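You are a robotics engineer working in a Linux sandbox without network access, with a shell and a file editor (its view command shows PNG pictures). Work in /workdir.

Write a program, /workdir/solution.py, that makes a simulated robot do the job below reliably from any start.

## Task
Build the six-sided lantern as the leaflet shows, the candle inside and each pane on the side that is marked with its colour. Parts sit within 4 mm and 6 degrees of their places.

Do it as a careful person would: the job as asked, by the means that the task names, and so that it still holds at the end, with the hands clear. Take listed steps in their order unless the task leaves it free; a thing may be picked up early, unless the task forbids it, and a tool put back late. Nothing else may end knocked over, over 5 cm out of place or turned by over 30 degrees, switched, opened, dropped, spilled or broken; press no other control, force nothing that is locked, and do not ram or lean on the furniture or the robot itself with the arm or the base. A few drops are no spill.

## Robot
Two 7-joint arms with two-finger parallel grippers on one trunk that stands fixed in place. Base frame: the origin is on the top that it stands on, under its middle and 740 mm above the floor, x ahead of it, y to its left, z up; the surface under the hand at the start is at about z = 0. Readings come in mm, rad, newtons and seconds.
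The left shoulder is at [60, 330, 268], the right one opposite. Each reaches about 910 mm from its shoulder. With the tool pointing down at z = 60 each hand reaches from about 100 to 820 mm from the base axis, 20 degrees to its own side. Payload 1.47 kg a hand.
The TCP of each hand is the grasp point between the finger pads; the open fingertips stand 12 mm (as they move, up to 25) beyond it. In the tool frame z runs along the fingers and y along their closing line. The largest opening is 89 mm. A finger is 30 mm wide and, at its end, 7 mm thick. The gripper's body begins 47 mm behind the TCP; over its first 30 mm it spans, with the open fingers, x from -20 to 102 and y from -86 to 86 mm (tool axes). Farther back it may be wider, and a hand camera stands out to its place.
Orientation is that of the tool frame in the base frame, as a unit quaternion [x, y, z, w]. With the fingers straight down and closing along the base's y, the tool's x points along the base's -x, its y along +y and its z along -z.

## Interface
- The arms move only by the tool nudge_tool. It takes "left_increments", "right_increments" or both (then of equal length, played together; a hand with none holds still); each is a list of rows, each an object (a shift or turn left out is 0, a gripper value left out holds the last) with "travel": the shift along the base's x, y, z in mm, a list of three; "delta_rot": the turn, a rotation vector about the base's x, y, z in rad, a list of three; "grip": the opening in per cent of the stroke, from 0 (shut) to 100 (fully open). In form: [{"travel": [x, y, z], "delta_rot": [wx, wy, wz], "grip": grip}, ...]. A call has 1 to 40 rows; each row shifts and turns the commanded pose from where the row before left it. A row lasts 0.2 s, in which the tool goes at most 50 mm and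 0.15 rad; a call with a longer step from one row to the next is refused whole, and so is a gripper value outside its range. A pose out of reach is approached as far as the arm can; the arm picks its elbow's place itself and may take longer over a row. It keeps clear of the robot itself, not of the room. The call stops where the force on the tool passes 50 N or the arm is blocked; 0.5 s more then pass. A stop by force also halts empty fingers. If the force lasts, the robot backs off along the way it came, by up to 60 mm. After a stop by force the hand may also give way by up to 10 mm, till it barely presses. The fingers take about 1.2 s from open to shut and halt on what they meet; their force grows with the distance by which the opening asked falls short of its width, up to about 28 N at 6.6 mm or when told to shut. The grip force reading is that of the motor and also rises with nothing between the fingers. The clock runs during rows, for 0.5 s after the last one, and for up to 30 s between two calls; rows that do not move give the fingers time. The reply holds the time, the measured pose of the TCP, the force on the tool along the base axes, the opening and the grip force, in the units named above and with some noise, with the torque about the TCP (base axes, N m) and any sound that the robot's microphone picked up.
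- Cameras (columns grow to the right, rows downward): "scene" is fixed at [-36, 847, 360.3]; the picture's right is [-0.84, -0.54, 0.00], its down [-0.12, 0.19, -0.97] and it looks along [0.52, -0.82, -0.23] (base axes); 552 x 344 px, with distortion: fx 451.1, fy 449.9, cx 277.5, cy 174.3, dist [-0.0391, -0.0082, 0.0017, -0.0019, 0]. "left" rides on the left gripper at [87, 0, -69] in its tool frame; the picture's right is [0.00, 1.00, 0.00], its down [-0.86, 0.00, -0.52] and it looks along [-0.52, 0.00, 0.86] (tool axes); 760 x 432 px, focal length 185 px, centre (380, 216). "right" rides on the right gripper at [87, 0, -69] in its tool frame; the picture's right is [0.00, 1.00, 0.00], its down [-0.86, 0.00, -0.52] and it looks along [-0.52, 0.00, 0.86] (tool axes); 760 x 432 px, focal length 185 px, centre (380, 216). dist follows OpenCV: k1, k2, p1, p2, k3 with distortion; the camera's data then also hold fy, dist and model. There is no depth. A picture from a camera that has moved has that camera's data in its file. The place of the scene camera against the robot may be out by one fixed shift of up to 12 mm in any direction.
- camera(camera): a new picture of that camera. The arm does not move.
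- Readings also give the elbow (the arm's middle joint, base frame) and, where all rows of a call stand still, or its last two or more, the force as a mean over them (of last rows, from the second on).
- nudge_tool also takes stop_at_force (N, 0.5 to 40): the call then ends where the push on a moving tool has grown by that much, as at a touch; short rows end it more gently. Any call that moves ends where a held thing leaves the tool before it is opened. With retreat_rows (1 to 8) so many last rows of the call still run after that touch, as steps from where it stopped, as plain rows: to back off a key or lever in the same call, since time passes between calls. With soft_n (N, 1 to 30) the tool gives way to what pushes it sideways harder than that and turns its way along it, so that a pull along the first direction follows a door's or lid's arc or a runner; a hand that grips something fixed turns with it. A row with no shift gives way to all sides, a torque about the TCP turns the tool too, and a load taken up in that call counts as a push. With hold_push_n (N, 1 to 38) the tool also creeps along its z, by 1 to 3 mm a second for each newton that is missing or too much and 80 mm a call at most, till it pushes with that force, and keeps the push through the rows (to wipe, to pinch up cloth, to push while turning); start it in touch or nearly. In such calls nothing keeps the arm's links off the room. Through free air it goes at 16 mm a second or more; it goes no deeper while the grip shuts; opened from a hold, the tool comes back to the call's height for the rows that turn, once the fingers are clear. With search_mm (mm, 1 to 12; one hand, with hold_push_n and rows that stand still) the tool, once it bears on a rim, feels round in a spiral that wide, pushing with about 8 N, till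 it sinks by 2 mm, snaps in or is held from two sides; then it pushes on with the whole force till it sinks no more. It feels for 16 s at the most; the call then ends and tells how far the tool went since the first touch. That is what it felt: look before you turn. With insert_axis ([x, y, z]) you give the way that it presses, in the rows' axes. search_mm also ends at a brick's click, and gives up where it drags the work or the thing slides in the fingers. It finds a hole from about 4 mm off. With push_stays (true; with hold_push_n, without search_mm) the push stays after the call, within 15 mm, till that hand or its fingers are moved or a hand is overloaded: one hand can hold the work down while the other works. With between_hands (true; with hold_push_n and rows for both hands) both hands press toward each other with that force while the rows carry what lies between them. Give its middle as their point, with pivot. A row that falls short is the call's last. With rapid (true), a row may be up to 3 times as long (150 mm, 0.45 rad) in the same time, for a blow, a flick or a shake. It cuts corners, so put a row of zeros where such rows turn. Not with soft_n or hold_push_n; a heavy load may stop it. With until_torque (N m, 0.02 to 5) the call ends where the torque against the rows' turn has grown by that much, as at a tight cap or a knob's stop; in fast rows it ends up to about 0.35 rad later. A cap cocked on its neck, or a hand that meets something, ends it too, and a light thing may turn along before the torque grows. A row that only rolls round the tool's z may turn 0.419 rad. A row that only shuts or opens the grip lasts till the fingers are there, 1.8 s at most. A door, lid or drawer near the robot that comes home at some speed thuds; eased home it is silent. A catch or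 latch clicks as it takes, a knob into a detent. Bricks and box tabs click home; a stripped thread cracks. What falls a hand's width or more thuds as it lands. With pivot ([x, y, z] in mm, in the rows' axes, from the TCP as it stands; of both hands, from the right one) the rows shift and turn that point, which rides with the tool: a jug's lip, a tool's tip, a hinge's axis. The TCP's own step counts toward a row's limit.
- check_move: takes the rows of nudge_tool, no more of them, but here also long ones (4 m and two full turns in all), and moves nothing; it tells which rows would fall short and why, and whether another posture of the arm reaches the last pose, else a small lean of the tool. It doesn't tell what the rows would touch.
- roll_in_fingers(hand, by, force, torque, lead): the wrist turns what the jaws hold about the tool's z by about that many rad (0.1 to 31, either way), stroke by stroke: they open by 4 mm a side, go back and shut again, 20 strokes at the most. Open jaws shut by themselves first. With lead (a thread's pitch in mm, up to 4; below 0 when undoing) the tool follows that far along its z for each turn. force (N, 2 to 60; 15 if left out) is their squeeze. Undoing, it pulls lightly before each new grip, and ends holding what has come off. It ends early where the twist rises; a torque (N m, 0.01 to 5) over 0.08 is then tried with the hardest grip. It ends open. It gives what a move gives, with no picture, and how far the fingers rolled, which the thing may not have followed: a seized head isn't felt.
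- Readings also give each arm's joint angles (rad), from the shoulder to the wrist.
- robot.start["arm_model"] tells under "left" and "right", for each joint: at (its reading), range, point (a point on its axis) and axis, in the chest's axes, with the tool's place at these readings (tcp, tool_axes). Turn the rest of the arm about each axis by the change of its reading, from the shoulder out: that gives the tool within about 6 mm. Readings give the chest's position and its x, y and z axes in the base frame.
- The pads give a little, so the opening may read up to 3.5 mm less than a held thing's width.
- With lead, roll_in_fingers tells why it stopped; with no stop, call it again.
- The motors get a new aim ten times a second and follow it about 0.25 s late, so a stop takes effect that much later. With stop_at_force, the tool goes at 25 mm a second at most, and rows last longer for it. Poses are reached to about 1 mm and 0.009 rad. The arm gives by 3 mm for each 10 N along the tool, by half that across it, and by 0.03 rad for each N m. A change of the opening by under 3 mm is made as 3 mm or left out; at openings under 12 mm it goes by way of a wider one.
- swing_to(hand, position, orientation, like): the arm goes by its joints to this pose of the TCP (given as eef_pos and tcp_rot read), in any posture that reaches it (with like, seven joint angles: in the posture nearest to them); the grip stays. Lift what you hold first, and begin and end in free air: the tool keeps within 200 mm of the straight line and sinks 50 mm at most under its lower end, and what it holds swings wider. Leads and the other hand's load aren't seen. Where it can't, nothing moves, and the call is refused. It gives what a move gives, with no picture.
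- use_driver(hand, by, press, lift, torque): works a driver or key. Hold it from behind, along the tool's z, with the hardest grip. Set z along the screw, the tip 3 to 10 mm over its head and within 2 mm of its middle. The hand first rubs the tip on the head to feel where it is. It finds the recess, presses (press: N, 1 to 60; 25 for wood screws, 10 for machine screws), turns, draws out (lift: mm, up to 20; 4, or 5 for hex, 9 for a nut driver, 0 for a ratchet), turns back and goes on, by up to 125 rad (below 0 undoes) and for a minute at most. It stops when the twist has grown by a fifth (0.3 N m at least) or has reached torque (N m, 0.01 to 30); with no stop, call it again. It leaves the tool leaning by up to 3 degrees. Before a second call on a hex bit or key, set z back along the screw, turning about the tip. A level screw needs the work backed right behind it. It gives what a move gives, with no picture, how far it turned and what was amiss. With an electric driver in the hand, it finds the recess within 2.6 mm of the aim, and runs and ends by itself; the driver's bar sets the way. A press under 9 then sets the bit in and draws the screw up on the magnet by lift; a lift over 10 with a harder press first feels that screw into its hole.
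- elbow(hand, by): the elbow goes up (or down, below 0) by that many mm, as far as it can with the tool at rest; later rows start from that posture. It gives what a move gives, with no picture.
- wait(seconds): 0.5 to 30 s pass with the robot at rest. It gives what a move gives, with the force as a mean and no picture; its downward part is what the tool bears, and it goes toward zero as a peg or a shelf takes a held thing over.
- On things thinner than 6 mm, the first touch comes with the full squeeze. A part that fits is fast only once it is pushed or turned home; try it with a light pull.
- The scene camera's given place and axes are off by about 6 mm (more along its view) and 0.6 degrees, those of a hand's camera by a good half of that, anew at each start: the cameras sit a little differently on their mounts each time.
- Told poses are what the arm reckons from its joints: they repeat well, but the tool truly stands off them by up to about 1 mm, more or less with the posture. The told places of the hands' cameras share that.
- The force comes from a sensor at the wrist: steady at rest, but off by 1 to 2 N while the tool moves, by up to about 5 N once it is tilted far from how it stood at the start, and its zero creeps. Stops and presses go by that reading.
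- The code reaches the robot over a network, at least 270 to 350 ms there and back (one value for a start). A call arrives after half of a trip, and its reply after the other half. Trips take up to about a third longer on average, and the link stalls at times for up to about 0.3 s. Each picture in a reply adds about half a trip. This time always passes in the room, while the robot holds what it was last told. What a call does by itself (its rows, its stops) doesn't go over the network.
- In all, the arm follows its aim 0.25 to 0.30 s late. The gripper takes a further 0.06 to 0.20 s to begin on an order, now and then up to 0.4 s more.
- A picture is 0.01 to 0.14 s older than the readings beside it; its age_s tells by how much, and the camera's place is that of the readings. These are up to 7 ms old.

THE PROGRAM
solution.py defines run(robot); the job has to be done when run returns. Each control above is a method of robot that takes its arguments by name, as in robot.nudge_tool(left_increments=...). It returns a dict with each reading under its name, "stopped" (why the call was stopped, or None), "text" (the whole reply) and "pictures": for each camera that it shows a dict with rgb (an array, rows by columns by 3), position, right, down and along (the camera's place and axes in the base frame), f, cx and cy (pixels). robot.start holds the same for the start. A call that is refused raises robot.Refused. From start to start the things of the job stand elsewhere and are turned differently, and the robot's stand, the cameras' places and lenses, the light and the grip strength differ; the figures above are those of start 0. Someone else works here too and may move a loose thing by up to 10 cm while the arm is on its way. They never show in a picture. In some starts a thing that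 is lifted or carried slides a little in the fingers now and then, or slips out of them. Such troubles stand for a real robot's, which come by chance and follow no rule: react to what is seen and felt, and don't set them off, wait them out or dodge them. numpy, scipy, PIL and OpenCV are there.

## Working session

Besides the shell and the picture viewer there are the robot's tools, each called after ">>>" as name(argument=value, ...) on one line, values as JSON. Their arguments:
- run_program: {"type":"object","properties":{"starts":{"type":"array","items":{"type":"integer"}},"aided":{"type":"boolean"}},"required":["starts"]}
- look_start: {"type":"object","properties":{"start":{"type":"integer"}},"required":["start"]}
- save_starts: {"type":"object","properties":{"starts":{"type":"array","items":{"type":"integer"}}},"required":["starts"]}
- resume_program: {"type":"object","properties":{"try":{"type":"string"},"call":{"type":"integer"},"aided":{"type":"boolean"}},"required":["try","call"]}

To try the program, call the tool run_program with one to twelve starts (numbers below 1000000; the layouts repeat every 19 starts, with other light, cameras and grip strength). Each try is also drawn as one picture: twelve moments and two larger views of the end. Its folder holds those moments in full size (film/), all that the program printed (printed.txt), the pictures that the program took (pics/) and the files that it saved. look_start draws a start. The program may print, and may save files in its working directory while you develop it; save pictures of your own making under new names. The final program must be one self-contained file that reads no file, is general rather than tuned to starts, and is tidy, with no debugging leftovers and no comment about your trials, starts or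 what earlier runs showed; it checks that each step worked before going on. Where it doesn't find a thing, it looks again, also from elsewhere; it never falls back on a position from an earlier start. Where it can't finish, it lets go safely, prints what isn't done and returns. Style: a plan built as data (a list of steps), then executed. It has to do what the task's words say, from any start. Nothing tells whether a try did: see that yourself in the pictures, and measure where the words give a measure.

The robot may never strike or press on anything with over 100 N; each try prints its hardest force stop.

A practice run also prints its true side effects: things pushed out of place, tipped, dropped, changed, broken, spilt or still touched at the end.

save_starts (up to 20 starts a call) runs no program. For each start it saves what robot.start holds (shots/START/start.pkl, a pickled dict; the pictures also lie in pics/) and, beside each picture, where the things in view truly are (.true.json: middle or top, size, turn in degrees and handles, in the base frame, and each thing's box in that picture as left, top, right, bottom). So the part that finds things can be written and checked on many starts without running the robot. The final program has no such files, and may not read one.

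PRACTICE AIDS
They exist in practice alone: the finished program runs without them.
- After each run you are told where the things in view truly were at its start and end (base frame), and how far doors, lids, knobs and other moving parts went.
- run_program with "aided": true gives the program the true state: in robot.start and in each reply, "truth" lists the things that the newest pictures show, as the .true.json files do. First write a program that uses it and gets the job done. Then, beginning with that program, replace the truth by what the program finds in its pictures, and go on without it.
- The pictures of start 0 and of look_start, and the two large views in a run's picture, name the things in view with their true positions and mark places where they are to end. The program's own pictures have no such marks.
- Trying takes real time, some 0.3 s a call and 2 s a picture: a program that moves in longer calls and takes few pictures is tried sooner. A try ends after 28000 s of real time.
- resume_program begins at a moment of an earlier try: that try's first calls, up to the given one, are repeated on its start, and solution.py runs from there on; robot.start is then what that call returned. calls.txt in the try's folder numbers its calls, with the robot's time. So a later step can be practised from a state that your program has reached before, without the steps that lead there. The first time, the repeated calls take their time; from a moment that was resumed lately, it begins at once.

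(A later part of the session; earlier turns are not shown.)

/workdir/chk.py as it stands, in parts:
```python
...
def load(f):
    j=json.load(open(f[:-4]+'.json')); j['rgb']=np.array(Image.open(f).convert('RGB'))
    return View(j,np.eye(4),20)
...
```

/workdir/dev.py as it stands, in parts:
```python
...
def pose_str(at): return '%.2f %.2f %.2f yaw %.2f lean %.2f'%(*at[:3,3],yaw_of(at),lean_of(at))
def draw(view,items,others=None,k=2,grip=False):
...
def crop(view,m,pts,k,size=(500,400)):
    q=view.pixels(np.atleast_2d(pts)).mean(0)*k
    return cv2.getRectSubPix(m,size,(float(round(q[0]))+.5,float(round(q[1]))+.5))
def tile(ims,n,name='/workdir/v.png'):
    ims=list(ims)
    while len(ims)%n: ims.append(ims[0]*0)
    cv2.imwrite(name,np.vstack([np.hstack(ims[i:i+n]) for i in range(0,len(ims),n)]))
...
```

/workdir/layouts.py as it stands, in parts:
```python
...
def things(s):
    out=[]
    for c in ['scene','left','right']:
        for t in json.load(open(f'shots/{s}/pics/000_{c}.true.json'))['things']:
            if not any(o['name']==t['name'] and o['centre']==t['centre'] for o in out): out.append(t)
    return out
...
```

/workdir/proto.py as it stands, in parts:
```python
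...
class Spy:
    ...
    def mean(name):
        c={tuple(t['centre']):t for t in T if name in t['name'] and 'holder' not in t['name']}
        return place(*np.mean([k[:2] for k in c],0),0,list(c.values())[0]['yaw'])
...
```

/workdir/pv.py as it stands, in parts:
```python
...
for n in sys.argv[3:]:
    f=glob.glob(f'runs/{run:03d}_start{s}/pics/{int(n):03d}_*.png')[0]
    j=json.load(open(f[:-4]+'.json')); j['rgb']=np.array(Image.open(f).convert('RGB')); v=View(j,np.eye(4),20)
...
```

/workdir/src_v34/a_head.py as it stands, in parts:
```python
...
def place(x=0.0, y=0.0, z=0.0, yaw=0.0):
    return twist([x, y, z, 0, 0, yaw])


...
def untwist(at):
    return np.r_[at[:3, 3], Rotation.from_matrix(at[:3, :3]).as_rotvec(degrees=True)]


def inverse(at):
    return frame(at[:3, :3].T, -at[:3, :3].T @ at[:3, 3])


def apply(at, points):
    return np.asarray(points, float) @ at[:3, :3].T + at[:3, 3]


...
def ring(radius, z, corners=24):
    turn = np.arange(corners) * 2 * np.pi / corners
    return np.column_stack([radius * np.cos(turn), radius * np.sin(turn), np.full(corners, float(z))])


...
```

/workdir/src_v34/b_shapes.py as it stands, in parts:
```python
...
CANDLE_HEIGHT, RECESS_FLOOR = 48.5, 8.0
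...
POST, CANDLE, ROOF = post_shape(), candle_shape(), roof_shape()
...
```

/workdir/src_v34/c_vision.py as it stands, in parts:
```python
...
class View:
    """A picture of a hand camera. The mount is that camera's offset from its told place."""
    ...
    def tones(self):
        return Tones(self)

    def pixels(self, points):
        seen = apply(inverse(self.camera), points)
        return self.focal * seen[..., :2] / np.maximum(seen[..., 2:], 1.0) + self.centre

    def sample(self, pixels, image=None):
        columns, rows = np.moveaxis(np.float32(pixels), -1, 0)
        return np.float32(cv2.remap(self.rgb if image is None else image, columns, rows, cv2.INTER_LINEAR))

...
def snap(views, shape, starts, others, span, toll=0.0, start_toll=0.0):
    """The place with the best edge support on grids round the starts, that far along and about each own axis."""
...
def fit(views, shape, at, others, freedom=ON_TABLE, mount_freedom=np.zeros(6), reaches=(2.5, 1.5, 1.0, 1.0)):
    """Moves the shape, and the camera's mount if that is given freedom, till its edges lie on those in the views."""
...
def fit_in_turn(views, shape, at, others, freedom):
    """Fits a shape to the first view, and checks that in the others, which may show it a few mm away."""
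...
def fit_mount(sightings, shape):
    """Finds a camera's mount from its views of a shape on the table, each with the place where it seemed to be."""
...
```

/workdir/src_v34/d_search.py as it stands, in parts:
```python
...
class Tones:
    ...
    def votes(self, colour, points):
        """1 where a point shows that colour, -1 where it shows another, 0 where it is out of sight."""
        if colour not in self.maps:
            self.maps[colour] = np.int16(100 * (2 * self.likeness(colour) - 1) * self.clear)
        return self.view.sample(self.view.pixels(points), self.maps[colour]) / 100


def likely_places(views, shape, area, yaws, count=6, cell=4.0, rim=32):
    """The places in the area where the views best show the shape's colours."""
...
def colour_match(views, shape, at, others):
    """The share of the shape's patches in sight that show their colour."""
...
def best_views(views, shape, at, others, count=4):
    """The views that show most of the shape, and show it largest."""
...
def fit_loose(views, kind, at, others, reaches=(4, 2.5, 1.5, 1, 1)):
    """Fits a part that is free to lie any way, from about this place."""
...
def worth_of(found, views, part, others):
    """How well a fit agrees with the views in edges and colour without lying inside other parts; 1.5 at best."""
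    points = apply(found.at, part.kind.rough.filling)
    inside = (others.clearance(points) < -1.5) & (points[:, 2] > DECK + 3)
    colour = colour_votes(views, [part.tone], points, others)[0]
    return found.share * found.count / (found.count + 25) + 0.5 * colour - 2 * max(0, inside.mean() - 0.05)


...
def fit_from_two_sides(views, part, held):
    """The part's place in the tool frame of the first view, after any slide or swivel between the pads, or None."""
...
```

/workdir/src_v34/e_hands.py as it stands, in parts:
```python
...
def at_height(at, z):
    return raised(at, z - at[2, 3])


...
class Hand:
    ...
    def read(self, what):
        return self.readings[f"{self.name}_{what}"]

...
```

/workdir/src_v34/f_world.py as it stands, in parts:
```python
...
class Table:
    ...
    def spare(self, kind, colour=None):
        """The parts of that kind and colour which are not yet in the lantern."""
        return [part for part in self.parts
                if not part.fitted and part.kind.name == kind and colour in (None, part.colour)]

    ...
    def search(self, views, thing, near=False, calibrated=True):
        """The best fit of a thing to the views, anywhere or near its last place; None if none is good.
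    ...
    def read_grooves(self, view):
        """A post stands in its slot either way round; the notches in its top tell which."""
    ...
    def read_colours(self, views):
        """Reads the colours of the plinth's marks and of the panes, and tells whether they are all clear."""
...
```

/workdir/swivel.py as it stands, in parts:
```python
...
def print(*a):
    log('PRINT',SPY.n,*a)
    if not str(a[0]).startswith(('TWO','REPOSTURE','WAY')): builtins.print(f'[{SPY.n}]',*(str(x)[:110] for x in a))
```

View /workdir/runs/060_start117/film.png

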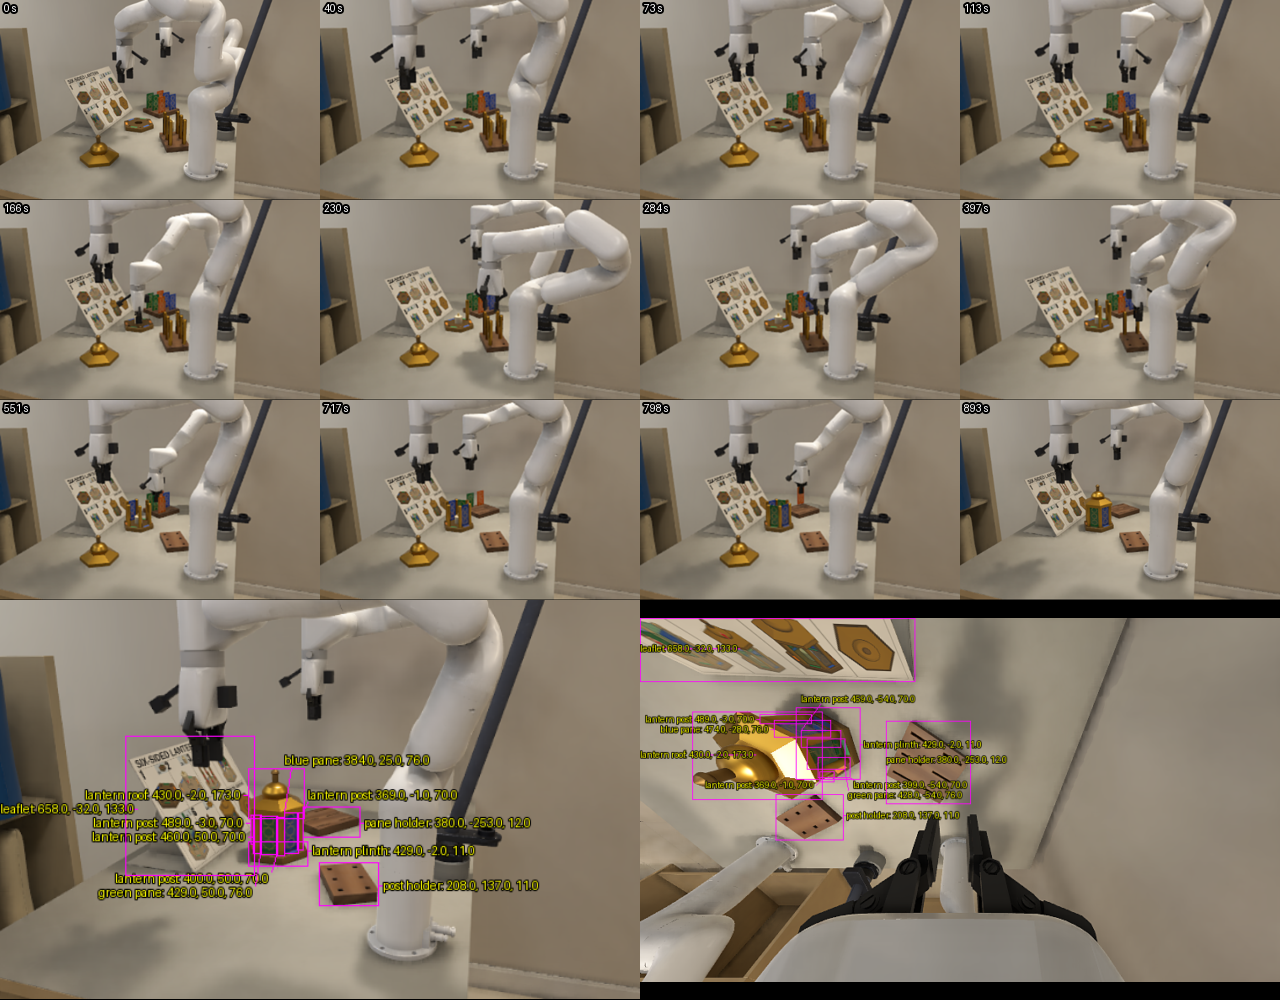

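```bash
cd /workdir && cat > show.py <<'EOF'
# RUN START N N N ... : tile the pictures
exec(open('dev.py').read())
run,s=map(int,sys.argv[1:3]); ims=[]
for n in sys.argv[3:]:
    f=[f for f in glob.glob(f'runs/{run:03d}_start{s}/pics/{int(n):03d}_*.png') if 'scene' not in f][0]
    m=cv2.imread(f)[:,100:660].copy(); cv2.putText(m,os.path.basename(f),(3,20),0,0.7,(0,0,255),2); ims.append(m)
tile(ims,3)
EOF
python3 show.py 60 117 44 47 50 56 60 65 68 72 82
```

```text
(no output)
```

View /workdir/v.png

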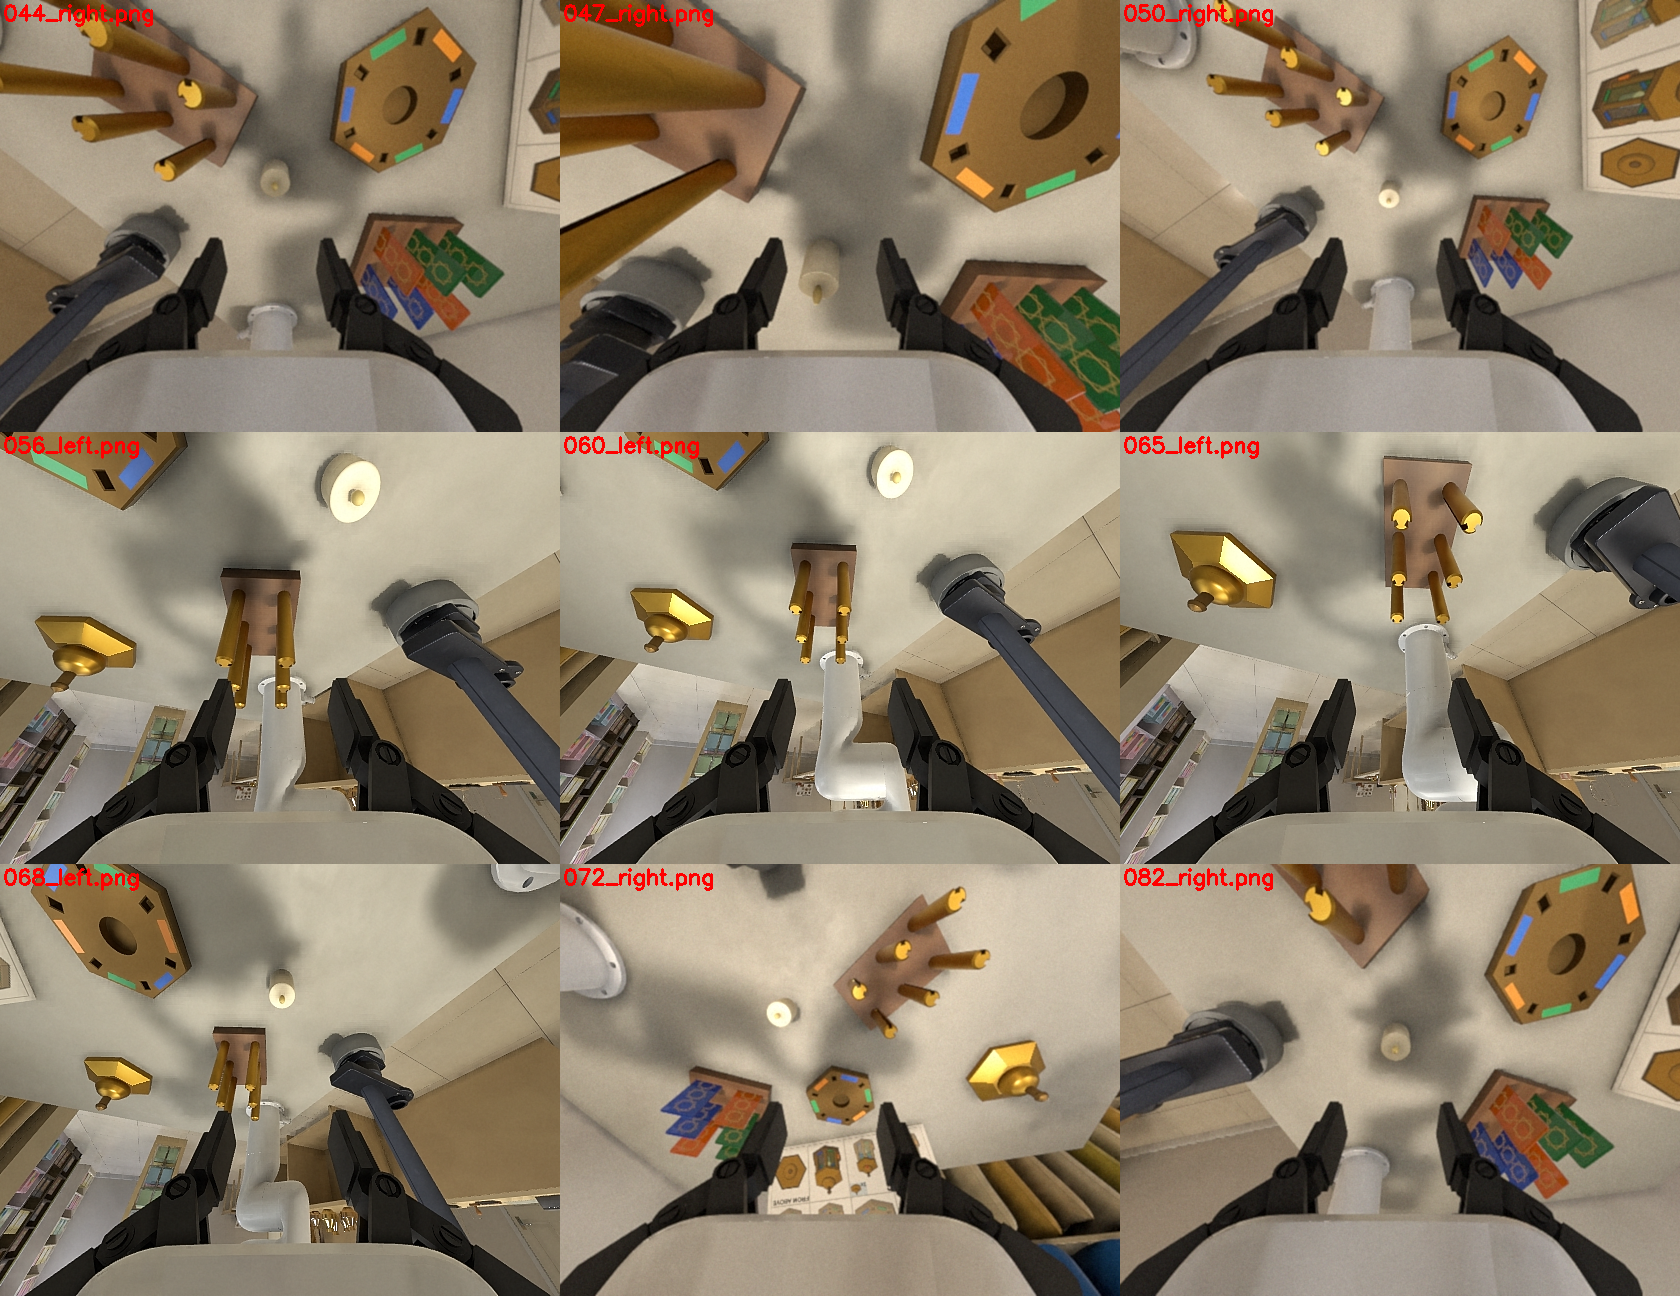

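```bash
cd /workdir && cat > replay.py <<'EOF'
# helpers: rebuild table + mounts from a plain run's pictures
exec(open('/workdir/dev.py').read())
from PIL import Image
def pic(run,s,n):
    f=[f for f in glob.glob(f'/workdir/runs/{run:03d}_start{s}/pics/{int(n):03d}_*.png') if 'scene' not in f][0]
    j=json.load(open(f[:-4]+'.json')); j['rgb']=np.array(Image.open(f).convert('RGB')); return j,('left' if 'left' in f else 'right')
def numbers(run,s): return sorted(int(os.path.basename(f)[:3]) for f in glob.glob(f'/workdir/runs/{run:03d}_start{s}/pics/*.png') if 'scene' not in f and not os.path.basename(f).startswith('000'))
def rebuild(run,s):
    N=numbers(run,s)[:12]; P=[pic(run,s,n) for n in N]; V=[View(p,np.eye(4),88.8) for p,_ in P]
    T=Table(); T.plinth.at=at_height(T.search(V[:4],T.plinth,calibrated=False).at,0); M={}
    for k in (4,8):
        S=[]
        for v in V[k:k+4]:
            f=T.search([v],T.plinth,near=True,calibrated=False)
            if f: T.plinth.at=at_height(f.at,0); S.append((v,f.at))
        f=fit_mount(S,T.plinth.body); T.plinth.at=f.at; M[P[k][1]]=S[0][0].mount
    for v,(_,h) in zip(V,P): v.mount=M[h]
    for t in T.things:
        if t.at is None: t.at=T.search(V,t).at
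    T.read_colours(V)
    for v in V: T.read_grooves(v)
    def get(n,opening):
        p,h=pic(run,s,n); return View(p,M[h],opening)
    return T,get,V
EOF
cat > t90.py <<'EOF'
exec(open('replay.py').read())
T,get,V=rebuild(60,117)
c=T.things[4]; print([(t.name,pose_str(t.at)) for t in T.things])
def dbg(views,near_at):
    c.at=near_at
    shape,others=c.shape(),T.shape(without=c)
    area=c.at[:2,3]+np.array([[-140],[140]])
    for at in likely_places(views,shape,area,np.array([0])):
        best=best_views(views,shape,at,others,2)
        one=fit_in_turn(best,shape,snap(best[:1],shape,[at],others,8*c.freedom),others,c.freedom)
        print('  ',at[:2,3],'->',one.at[:2,3],'share %.2f n %d col %.2f'%(one.share,one.count,colour_match(best,shape,one.at,others)))
print('50'); dbg([get(50,62)],place(258,-3))
print('60'); dbg([get(60,62)],place(234,40))
print('60,65,68'); dbg([get(n,62) for n in (60,65,68)],place(234,40))
ims=[]
for n in (50,60,68):
    v=get(n,62); m=draw(v,[(CANDLE,place(215,-49)),(CANDLE,place(234,40))],k=4); ims.append(crop(v,m,[[215,-49,30]],4,(500,500)))
tile(ims,3)
EOF
python3 t90.py
```

```text
[('plinth', '429.50 -1.52 0.00 yaw -0.35 lean 0.00'), ('roof', '458.22 354.56 0.00 yaw 27.83 lean 0.00'), ('post holder', '209.04 140.80 0.00 yaw 116.80 lean 0.00'), ('pane holder', '380.66 -249.64 0.00 yaw 56.49 lean 0.00'), ('candle', '258.51 -3.08 0.00 yaw 0.00 lean 0.00')]
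50
   [306. -91.] -> [308.4  -98.26] share 0.46 n 80 col 0.71
   [386. -99.] -> [391.82 -98.09] share 0.37 n 76 col 0.73
   [314. 117.] -> [303.92 110.82] share 0.62 n 74 col 0.54
   [394. 113.] -> [398.48 110.46] share 0.24 n 72 col 0.79
   [266. -59.] -> [261.43 -53.26] share 0.41 n 78 col 0.67
   [230.  37.] -> [233.61  39.34] share 0.62 n 77 col 0.65
60
   [266. -28.] -> [266.04 -38.26] share 0.21 n 29 col 0.73
   [286. -28.] -> [292.14 -27.45] share 0.27 n 26 col 0.78
   [298. 168.] -> [300.58 178.24] share 0.17 n 77 col 0.64
   [162.  48.] -> [160.89  55.52] share 0.28 n 78 col 0.67
   [246. -12.] -> [247.14 -15.42] share 0.30 n 76 col 0.65
   [166.  28.] -> [170.21  34.58] share 0.16 n 79 col 0.66
60,65,68
   [250. -12.] -> [248.94 -18.31] share 0.28 n 155 col 0.65
   [170.  24.] -> [178.58  16.85] share 0.08 n 125 col 0.60
   [162.  44.] -> [175.13  49.24] share 0.23 n 137 col 0.52
   [266. -32.] -> [260.86 -41.21] share 0.30 n 124 col 0.51
   [146.  68.] -> [155.42  62.2 ] share 0.22 n 157 col 0.59
   [334.  44.] -> [338.45  37.55] share 0.19 n 156 col 0.56
```

```bash
cd /workdir && cat >> t90.py <<'EOF'
for n in (44,50,56,60,68,72,74,77,82):
    v=get(n,62); at=place(258.5,-3) if n==44 else place(215.5,-49)
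    for name,r in (('top',13),('table',30)):
        q=v.pixels(apply(at,ring(r,CANDLE_HEIGHT,12)))[None]
        print(n,name,np.median(v.sample(q,np.float32(v.tones.ratios))[0],0),np.median(v.sample(q)[0],0),[ '%.2f'%v.tones.votes(k,apply(at,ring(r,CANDLE_HEIGHT,12))[None]).mean() for k in ('cream','pale','table')])
    f=fit([v],CANDLE,snap([v],CANDLE,[at],T.shape(without=c),8*c.freedom),T.shape(without=c),c.freedom*20); print('   fit',f.at[:2,3],f.share,f.count)
EOF
python3 t90.py | tail -28
```

```text
   [334.  44.] -> [338.45  37.55] share 0.19 n 156 col 0.56
44 top [-0.06  0.07  0.19  0.06] [154. 136. 110.] ['0.59', '-0.16', '-0.60']
44 table [-0.08 -0.01 -0.03 -0.14] [118.5 109.5  93.5] ['-0.42', '-1.00', '-0.26']
   fit [258.34  -2.71] 0.935064935064935 77
50 top [-0.04  0.03  0.56  0.28] [255. 241. 200.] ['1.00', '1.00', '-1.00']
50 table [-0.02 -0.02  0.3   0.03] [200.5 184.  160. ] ['0.66', '-0.93', '-0.67']
   fit [215.2  -48.84] 0.8860759493670886 79
56 top [-0.05 -0.01  0.5   0.28] [254.5 254.  222.5] ['1.00', '1.00', '-1.00']
56 table [ 0.   -0.01  0.2  -0.02] [197.5 188.  165. ] ['0.39', '-1.00', '-0.41']
   fit [217.72 -49.34] 0.935064935064935 77
60 top [-0.03 -0.07  0.41  0.22] [255.  254.5 236.5] ['0.24', '0.24', '-1.00']
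60 table [ 0.01 -0.01  0.17 -0.03] [209.  199.  173.5] ['0.14', '-1.00', '-0.14']
   fit [217.82 -49.38] 0.8701298701298701 77
68 top [-0.01  0.02  0.5   0.3 ] [253. 245. 206.] ['1.00', '0.85', '-1.00']
68 table [-0.   -0.03  0.23  0.03] [195.5 187.  164. ] ['0.37', '-0.97', '-0.46']
   fit [217.77 -48.94] 0.9367088607594937 79
72 top [-0.07 -0.08  0.36  0.31] [254.  254.5 231. ] ['-0.06', '-0.06', '-1.00']
72 table [ 0.   -0.03 -0.1  -0.12] [172.  159.5 136.5] ['-1.00', '-0.80', '0.96']
   fit [215.61 -48.83] 0.8846153846153846 78
74 top [-0.03  0.02  0.49  0.31] [252.5 232.  188. ] ['1.00', '1.00', '-1.00']
74 table [-0.03 -0.05  0.28  0.05] [203.  186.  162.5] ['0.30', '-0.39', '-0.48']
   fit [215.58 -49.25] 0.8481012658227848 79
77 top [-0.07 -0.02  0.33  0.37] [253.5 254.  229.5] ['0.78', '0.78', '-1.00']
77 table [ 0.    0.01 -0.2  -0.14] [161. 148. 125.] ['-1.00', '-0.99', '1.00']
   fit [215.02 -48.99] 0.8333333333333334 78
82 top [0.02 0.06 0.1  0.17] [167.5 152.  121.5] ['-0.74', '0.21', '0.65']
82 table [ 0.   -0.   -0.26 -0.24] [114.  104.   90.5] ['-1.00', '-1.00', '1.00']
   fit [215.97 -48.85] 0.9487179487179487 78
```

View /workdir/v.png

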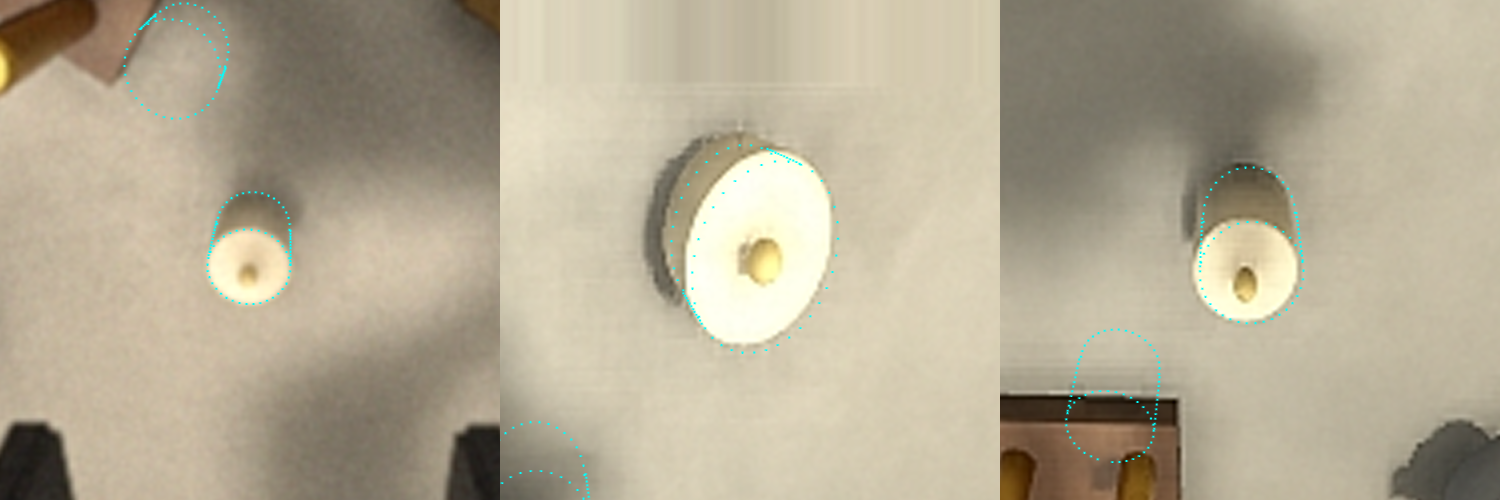

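```bash
cd /workdir && nproc && sed -n 45,92p runs/060_start120/calls.txt | tr '\n' ';' && python3 show.py 60 119 320 323 325 327 365 368 371 373 446 449 451 453
```

```text
2
45 99.4 s camera;46 101.0 s nudge_tool;47 102.7 s nudge_tool;48 103.9 s nudge_tool;49 105.2 s nudge_tool;50 106.3 s nudge_tool;51 107.5 s nudge_tool;52 108.6 s nudge_tool;53 111.6 s swing_to;54 115.1 s nudge_tool;55 118.8 s nudge_tool;56 120.3 s nudge_tool;57 124.8 s nudge_tool;58 128.3 s swing_to;59 128.7 s camera;60 132.0 s swing_to;61 132.3 s camera;62 135.7 s swing_to;63 136.0 s camera;64 140.9 s swing_to;65 141.3 s check_move;66 143.4 s nudge_tool;67 143.8 s camera;68 146.3 s nudge_tool;69 146.6 s camera;70 148.2 s nudge_tool;71 149.7 s nudge_tool;72 152.6 s nudge_tool;73 154.1 s nudge_tool;74 155.6 s nudge_tool;75 157.0 s nudge_tool;76 158.5 s nudge_tool;77 160.0 s nudge_tool;78 161.6 s nudge_tool;79 163.5 s nudge_tool;80 167.8 s nudge_tool;81 173.5 s nudge_tool;82 173.8 s camera;83 175.6 s nudge_tool;84 178.5 s nudge_tool;85 180.6 s nudge_tool;86 180.9 s camera;87 182.6 s nudge_tool;88 184.1 s nudge_tool;89 185.6 s nudge_tool;90 190.5 s nudge_tool;91 192.2 s nudge_tool;92 194.3 s nudge_tool;
```

View /workdir/v.png

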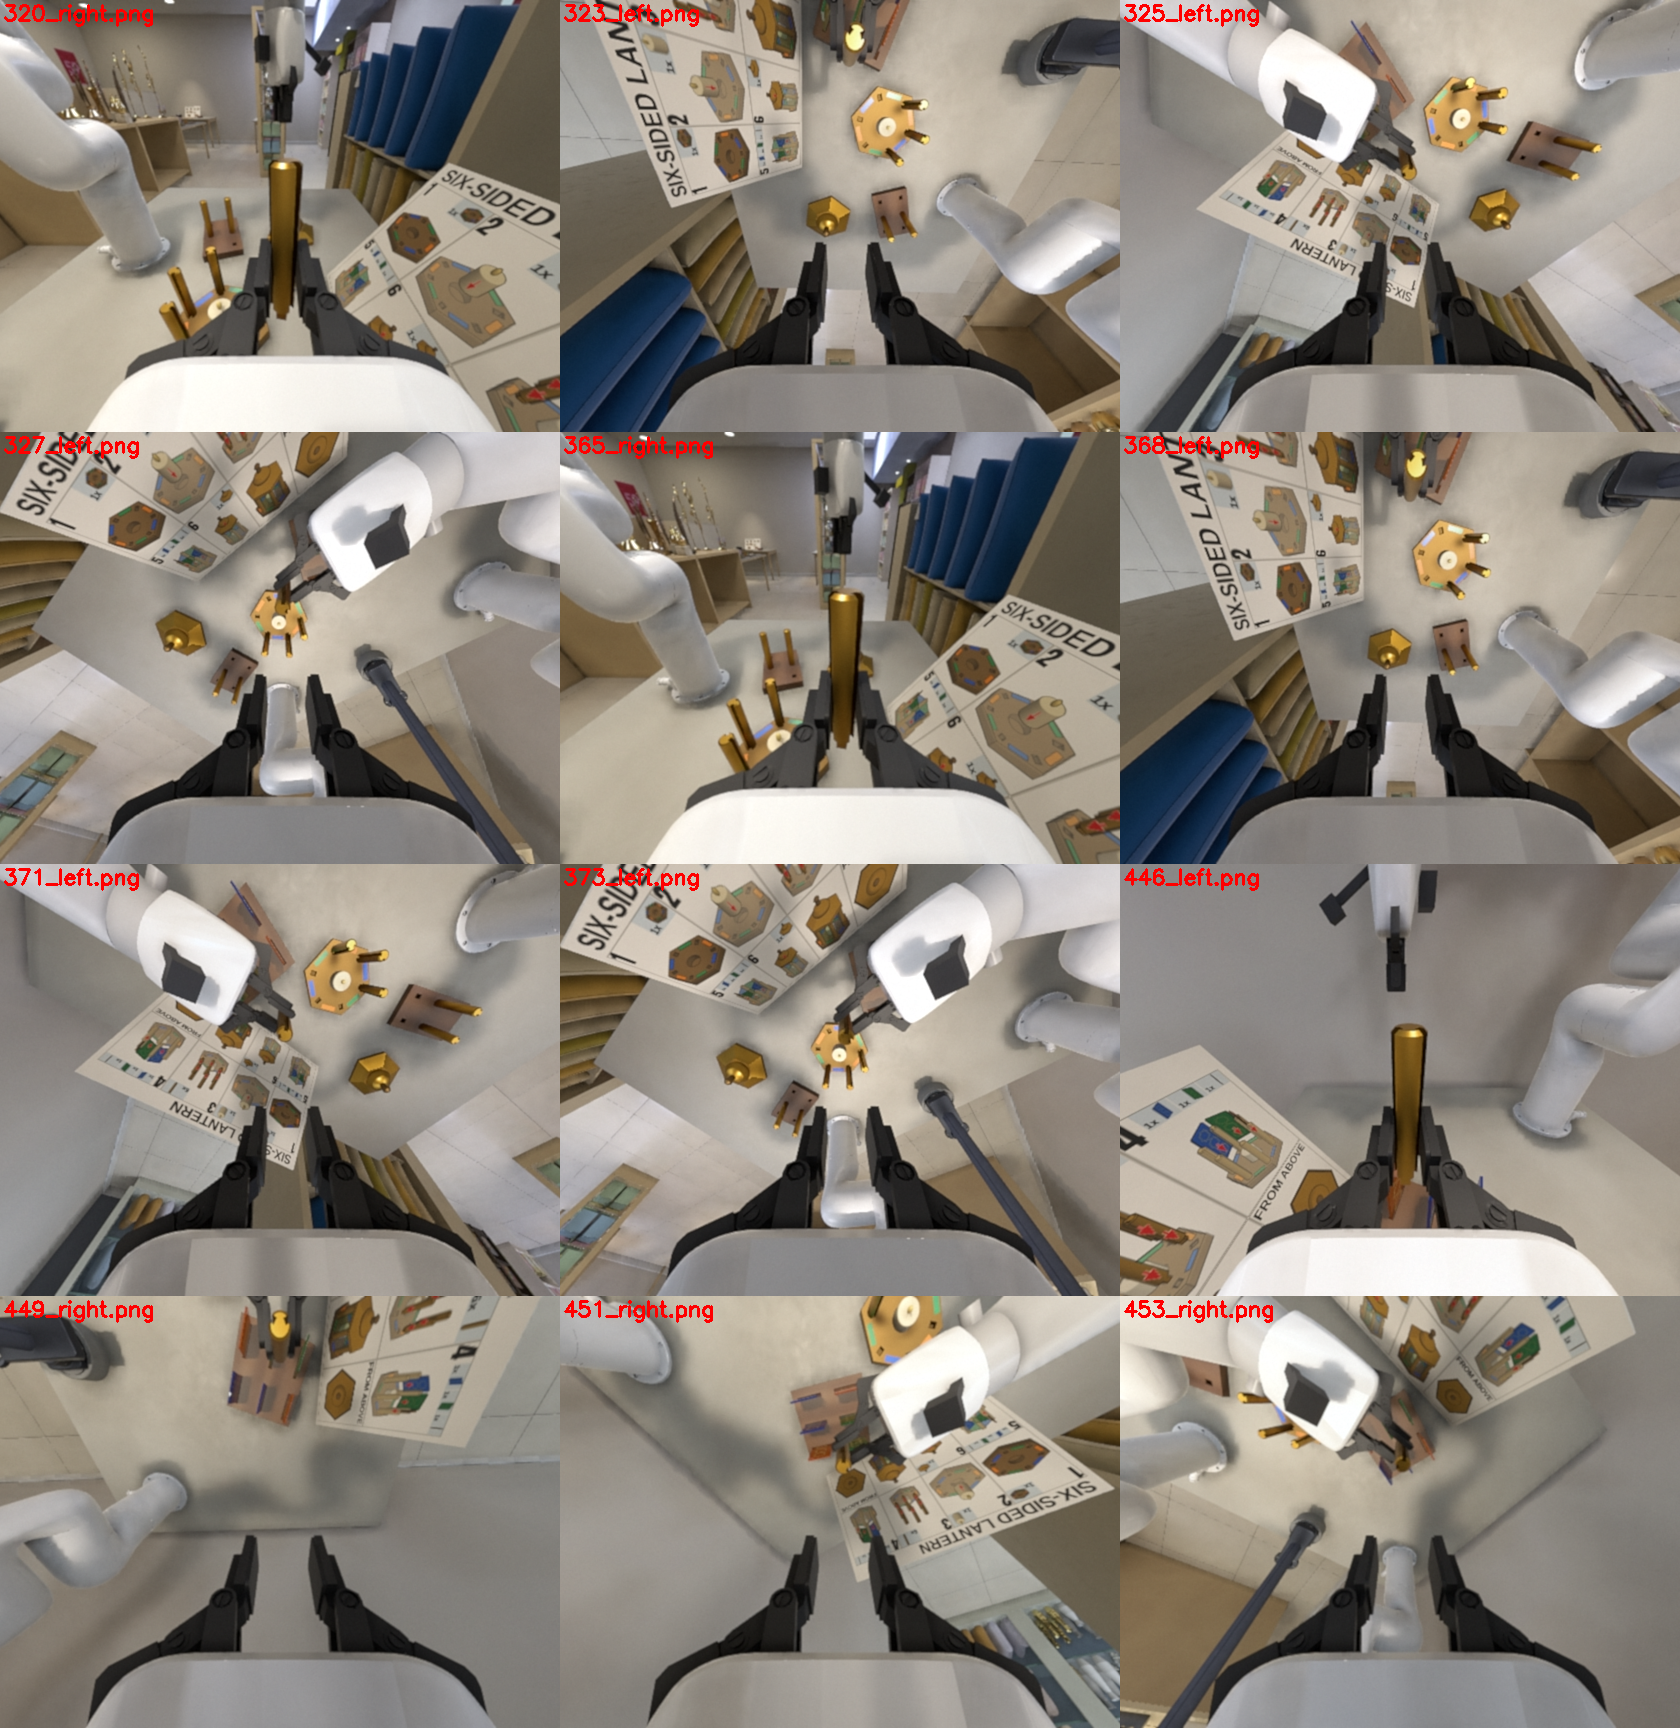

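```bash
cd /workdir && cat > t91.py <<'EOF'
exec(open('replay.py').read())
T,get,V=rebuild(60,119)
print([untwist(v.mount) for v in (V[4],V[8])])
part=T.spare('post')[0]; ims=[]
for ns in ((320,323,325,327),(365,368,371,373),(446,449,451,453)):
    views=[get(ns[0],17)]+[get(n,36) for n in ns[1:]]
    tool=views[0].tool
    # nominal: post upright in the level hand
    at=place(*(tool[:3,3]+7*tool[:3,2]-[0,0,49]))
    held=inverse(tool)@at
    fingers=views[0].gripper
    import types
    fits=[fit_loose(views,part.kind,at@place(0,dy,dz),fingers) for dy in (-4,0,4) for dz in (-6,0,6)]
    f=max(fits,key=lambda f:worth_of(f,views,part,fingers))
    print(ns,pose_str(f.at),'share %.2f n %d worth %.2f'%(f.share,f.count,worth_of(f,views,part,fingers)), fit_from_two_sides(views,part,held) is not None)
    for v in views:
        g=fit([v],part.kind.rough,f.at,fingers,np.full(6,1e-3),reaches=(1,))
        h=fit([v],part.kind.rough,snap([v],part.kind.rough,[f.at],fingers,[4,4,0,0,0,0]),fingers,np.array([2,2,2,0,0,0]))
        print('    %.2f %d'%(g.share,g.count),' alone %.2f'%h.share,h.at[:3,3]-f.at[:3,3])
        ims.append(crop(v,draw(v,[(part.kind.rough,f.at)],fingers,k=3),apply(f.at,[[0,0,80]]),3,(400,500)))
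tile(ims,4)
EOF
python3 t91.py
```

```text
[array([-2.38, -1.14, -6.53,  0.06, -0.04, -0.04]), array([-4.47, -2.85, -5.75,  0.14, -0.14,  0.04])]
(320, 323, 325, 327) 418.25 53.12 196.05 yaw -0.01 lean 0.97 share 0.45 n 249 worth 0.57 True
    0.64 64  alone 0.70 [ 0.2   0.26 -0.05]
    0.38 61  alone 0.58 [-0.83  3.71 -0.44]
    0.42 59  alone 0.58 [-2.7   3.65  0.39]
    0.23 64  alone 0.53 [3.02 3.15 0.32]
(365, 368, 371, 373) 419.29 56.43 193.54 yaw 0.00 lean 0.81 share 0.55 n 251 worth 0.73 True
    0.64 66  alone 0.82 [ 0.19  0.22 -0.15]
    0.37 63  alone 0.52 [-2.22 -1.3   0.31]
    0.47 60  alone 0.83 [-1.15  0.93 -0.  ]
    0.74 62  alone 0.82 [-2.05  0.81 -0.14]
(446, 449, 451, 453) 419.95 -54.01 192.73 yaw 0.00 lean 0.63 share 0.52 n 248 worth 0.72 False
    0.62 65  alone 0.73 [-0.47 -2.21 -0.75]
    0.35 62  alone 0.69 [ 2.37 -0.27  0.26]
    0.79 62  alone 0.88 [ 1.41 -0.51 -0.15]
    0.36 59  alone 0.79 [ 1.75 -0.29 -0.34]
```

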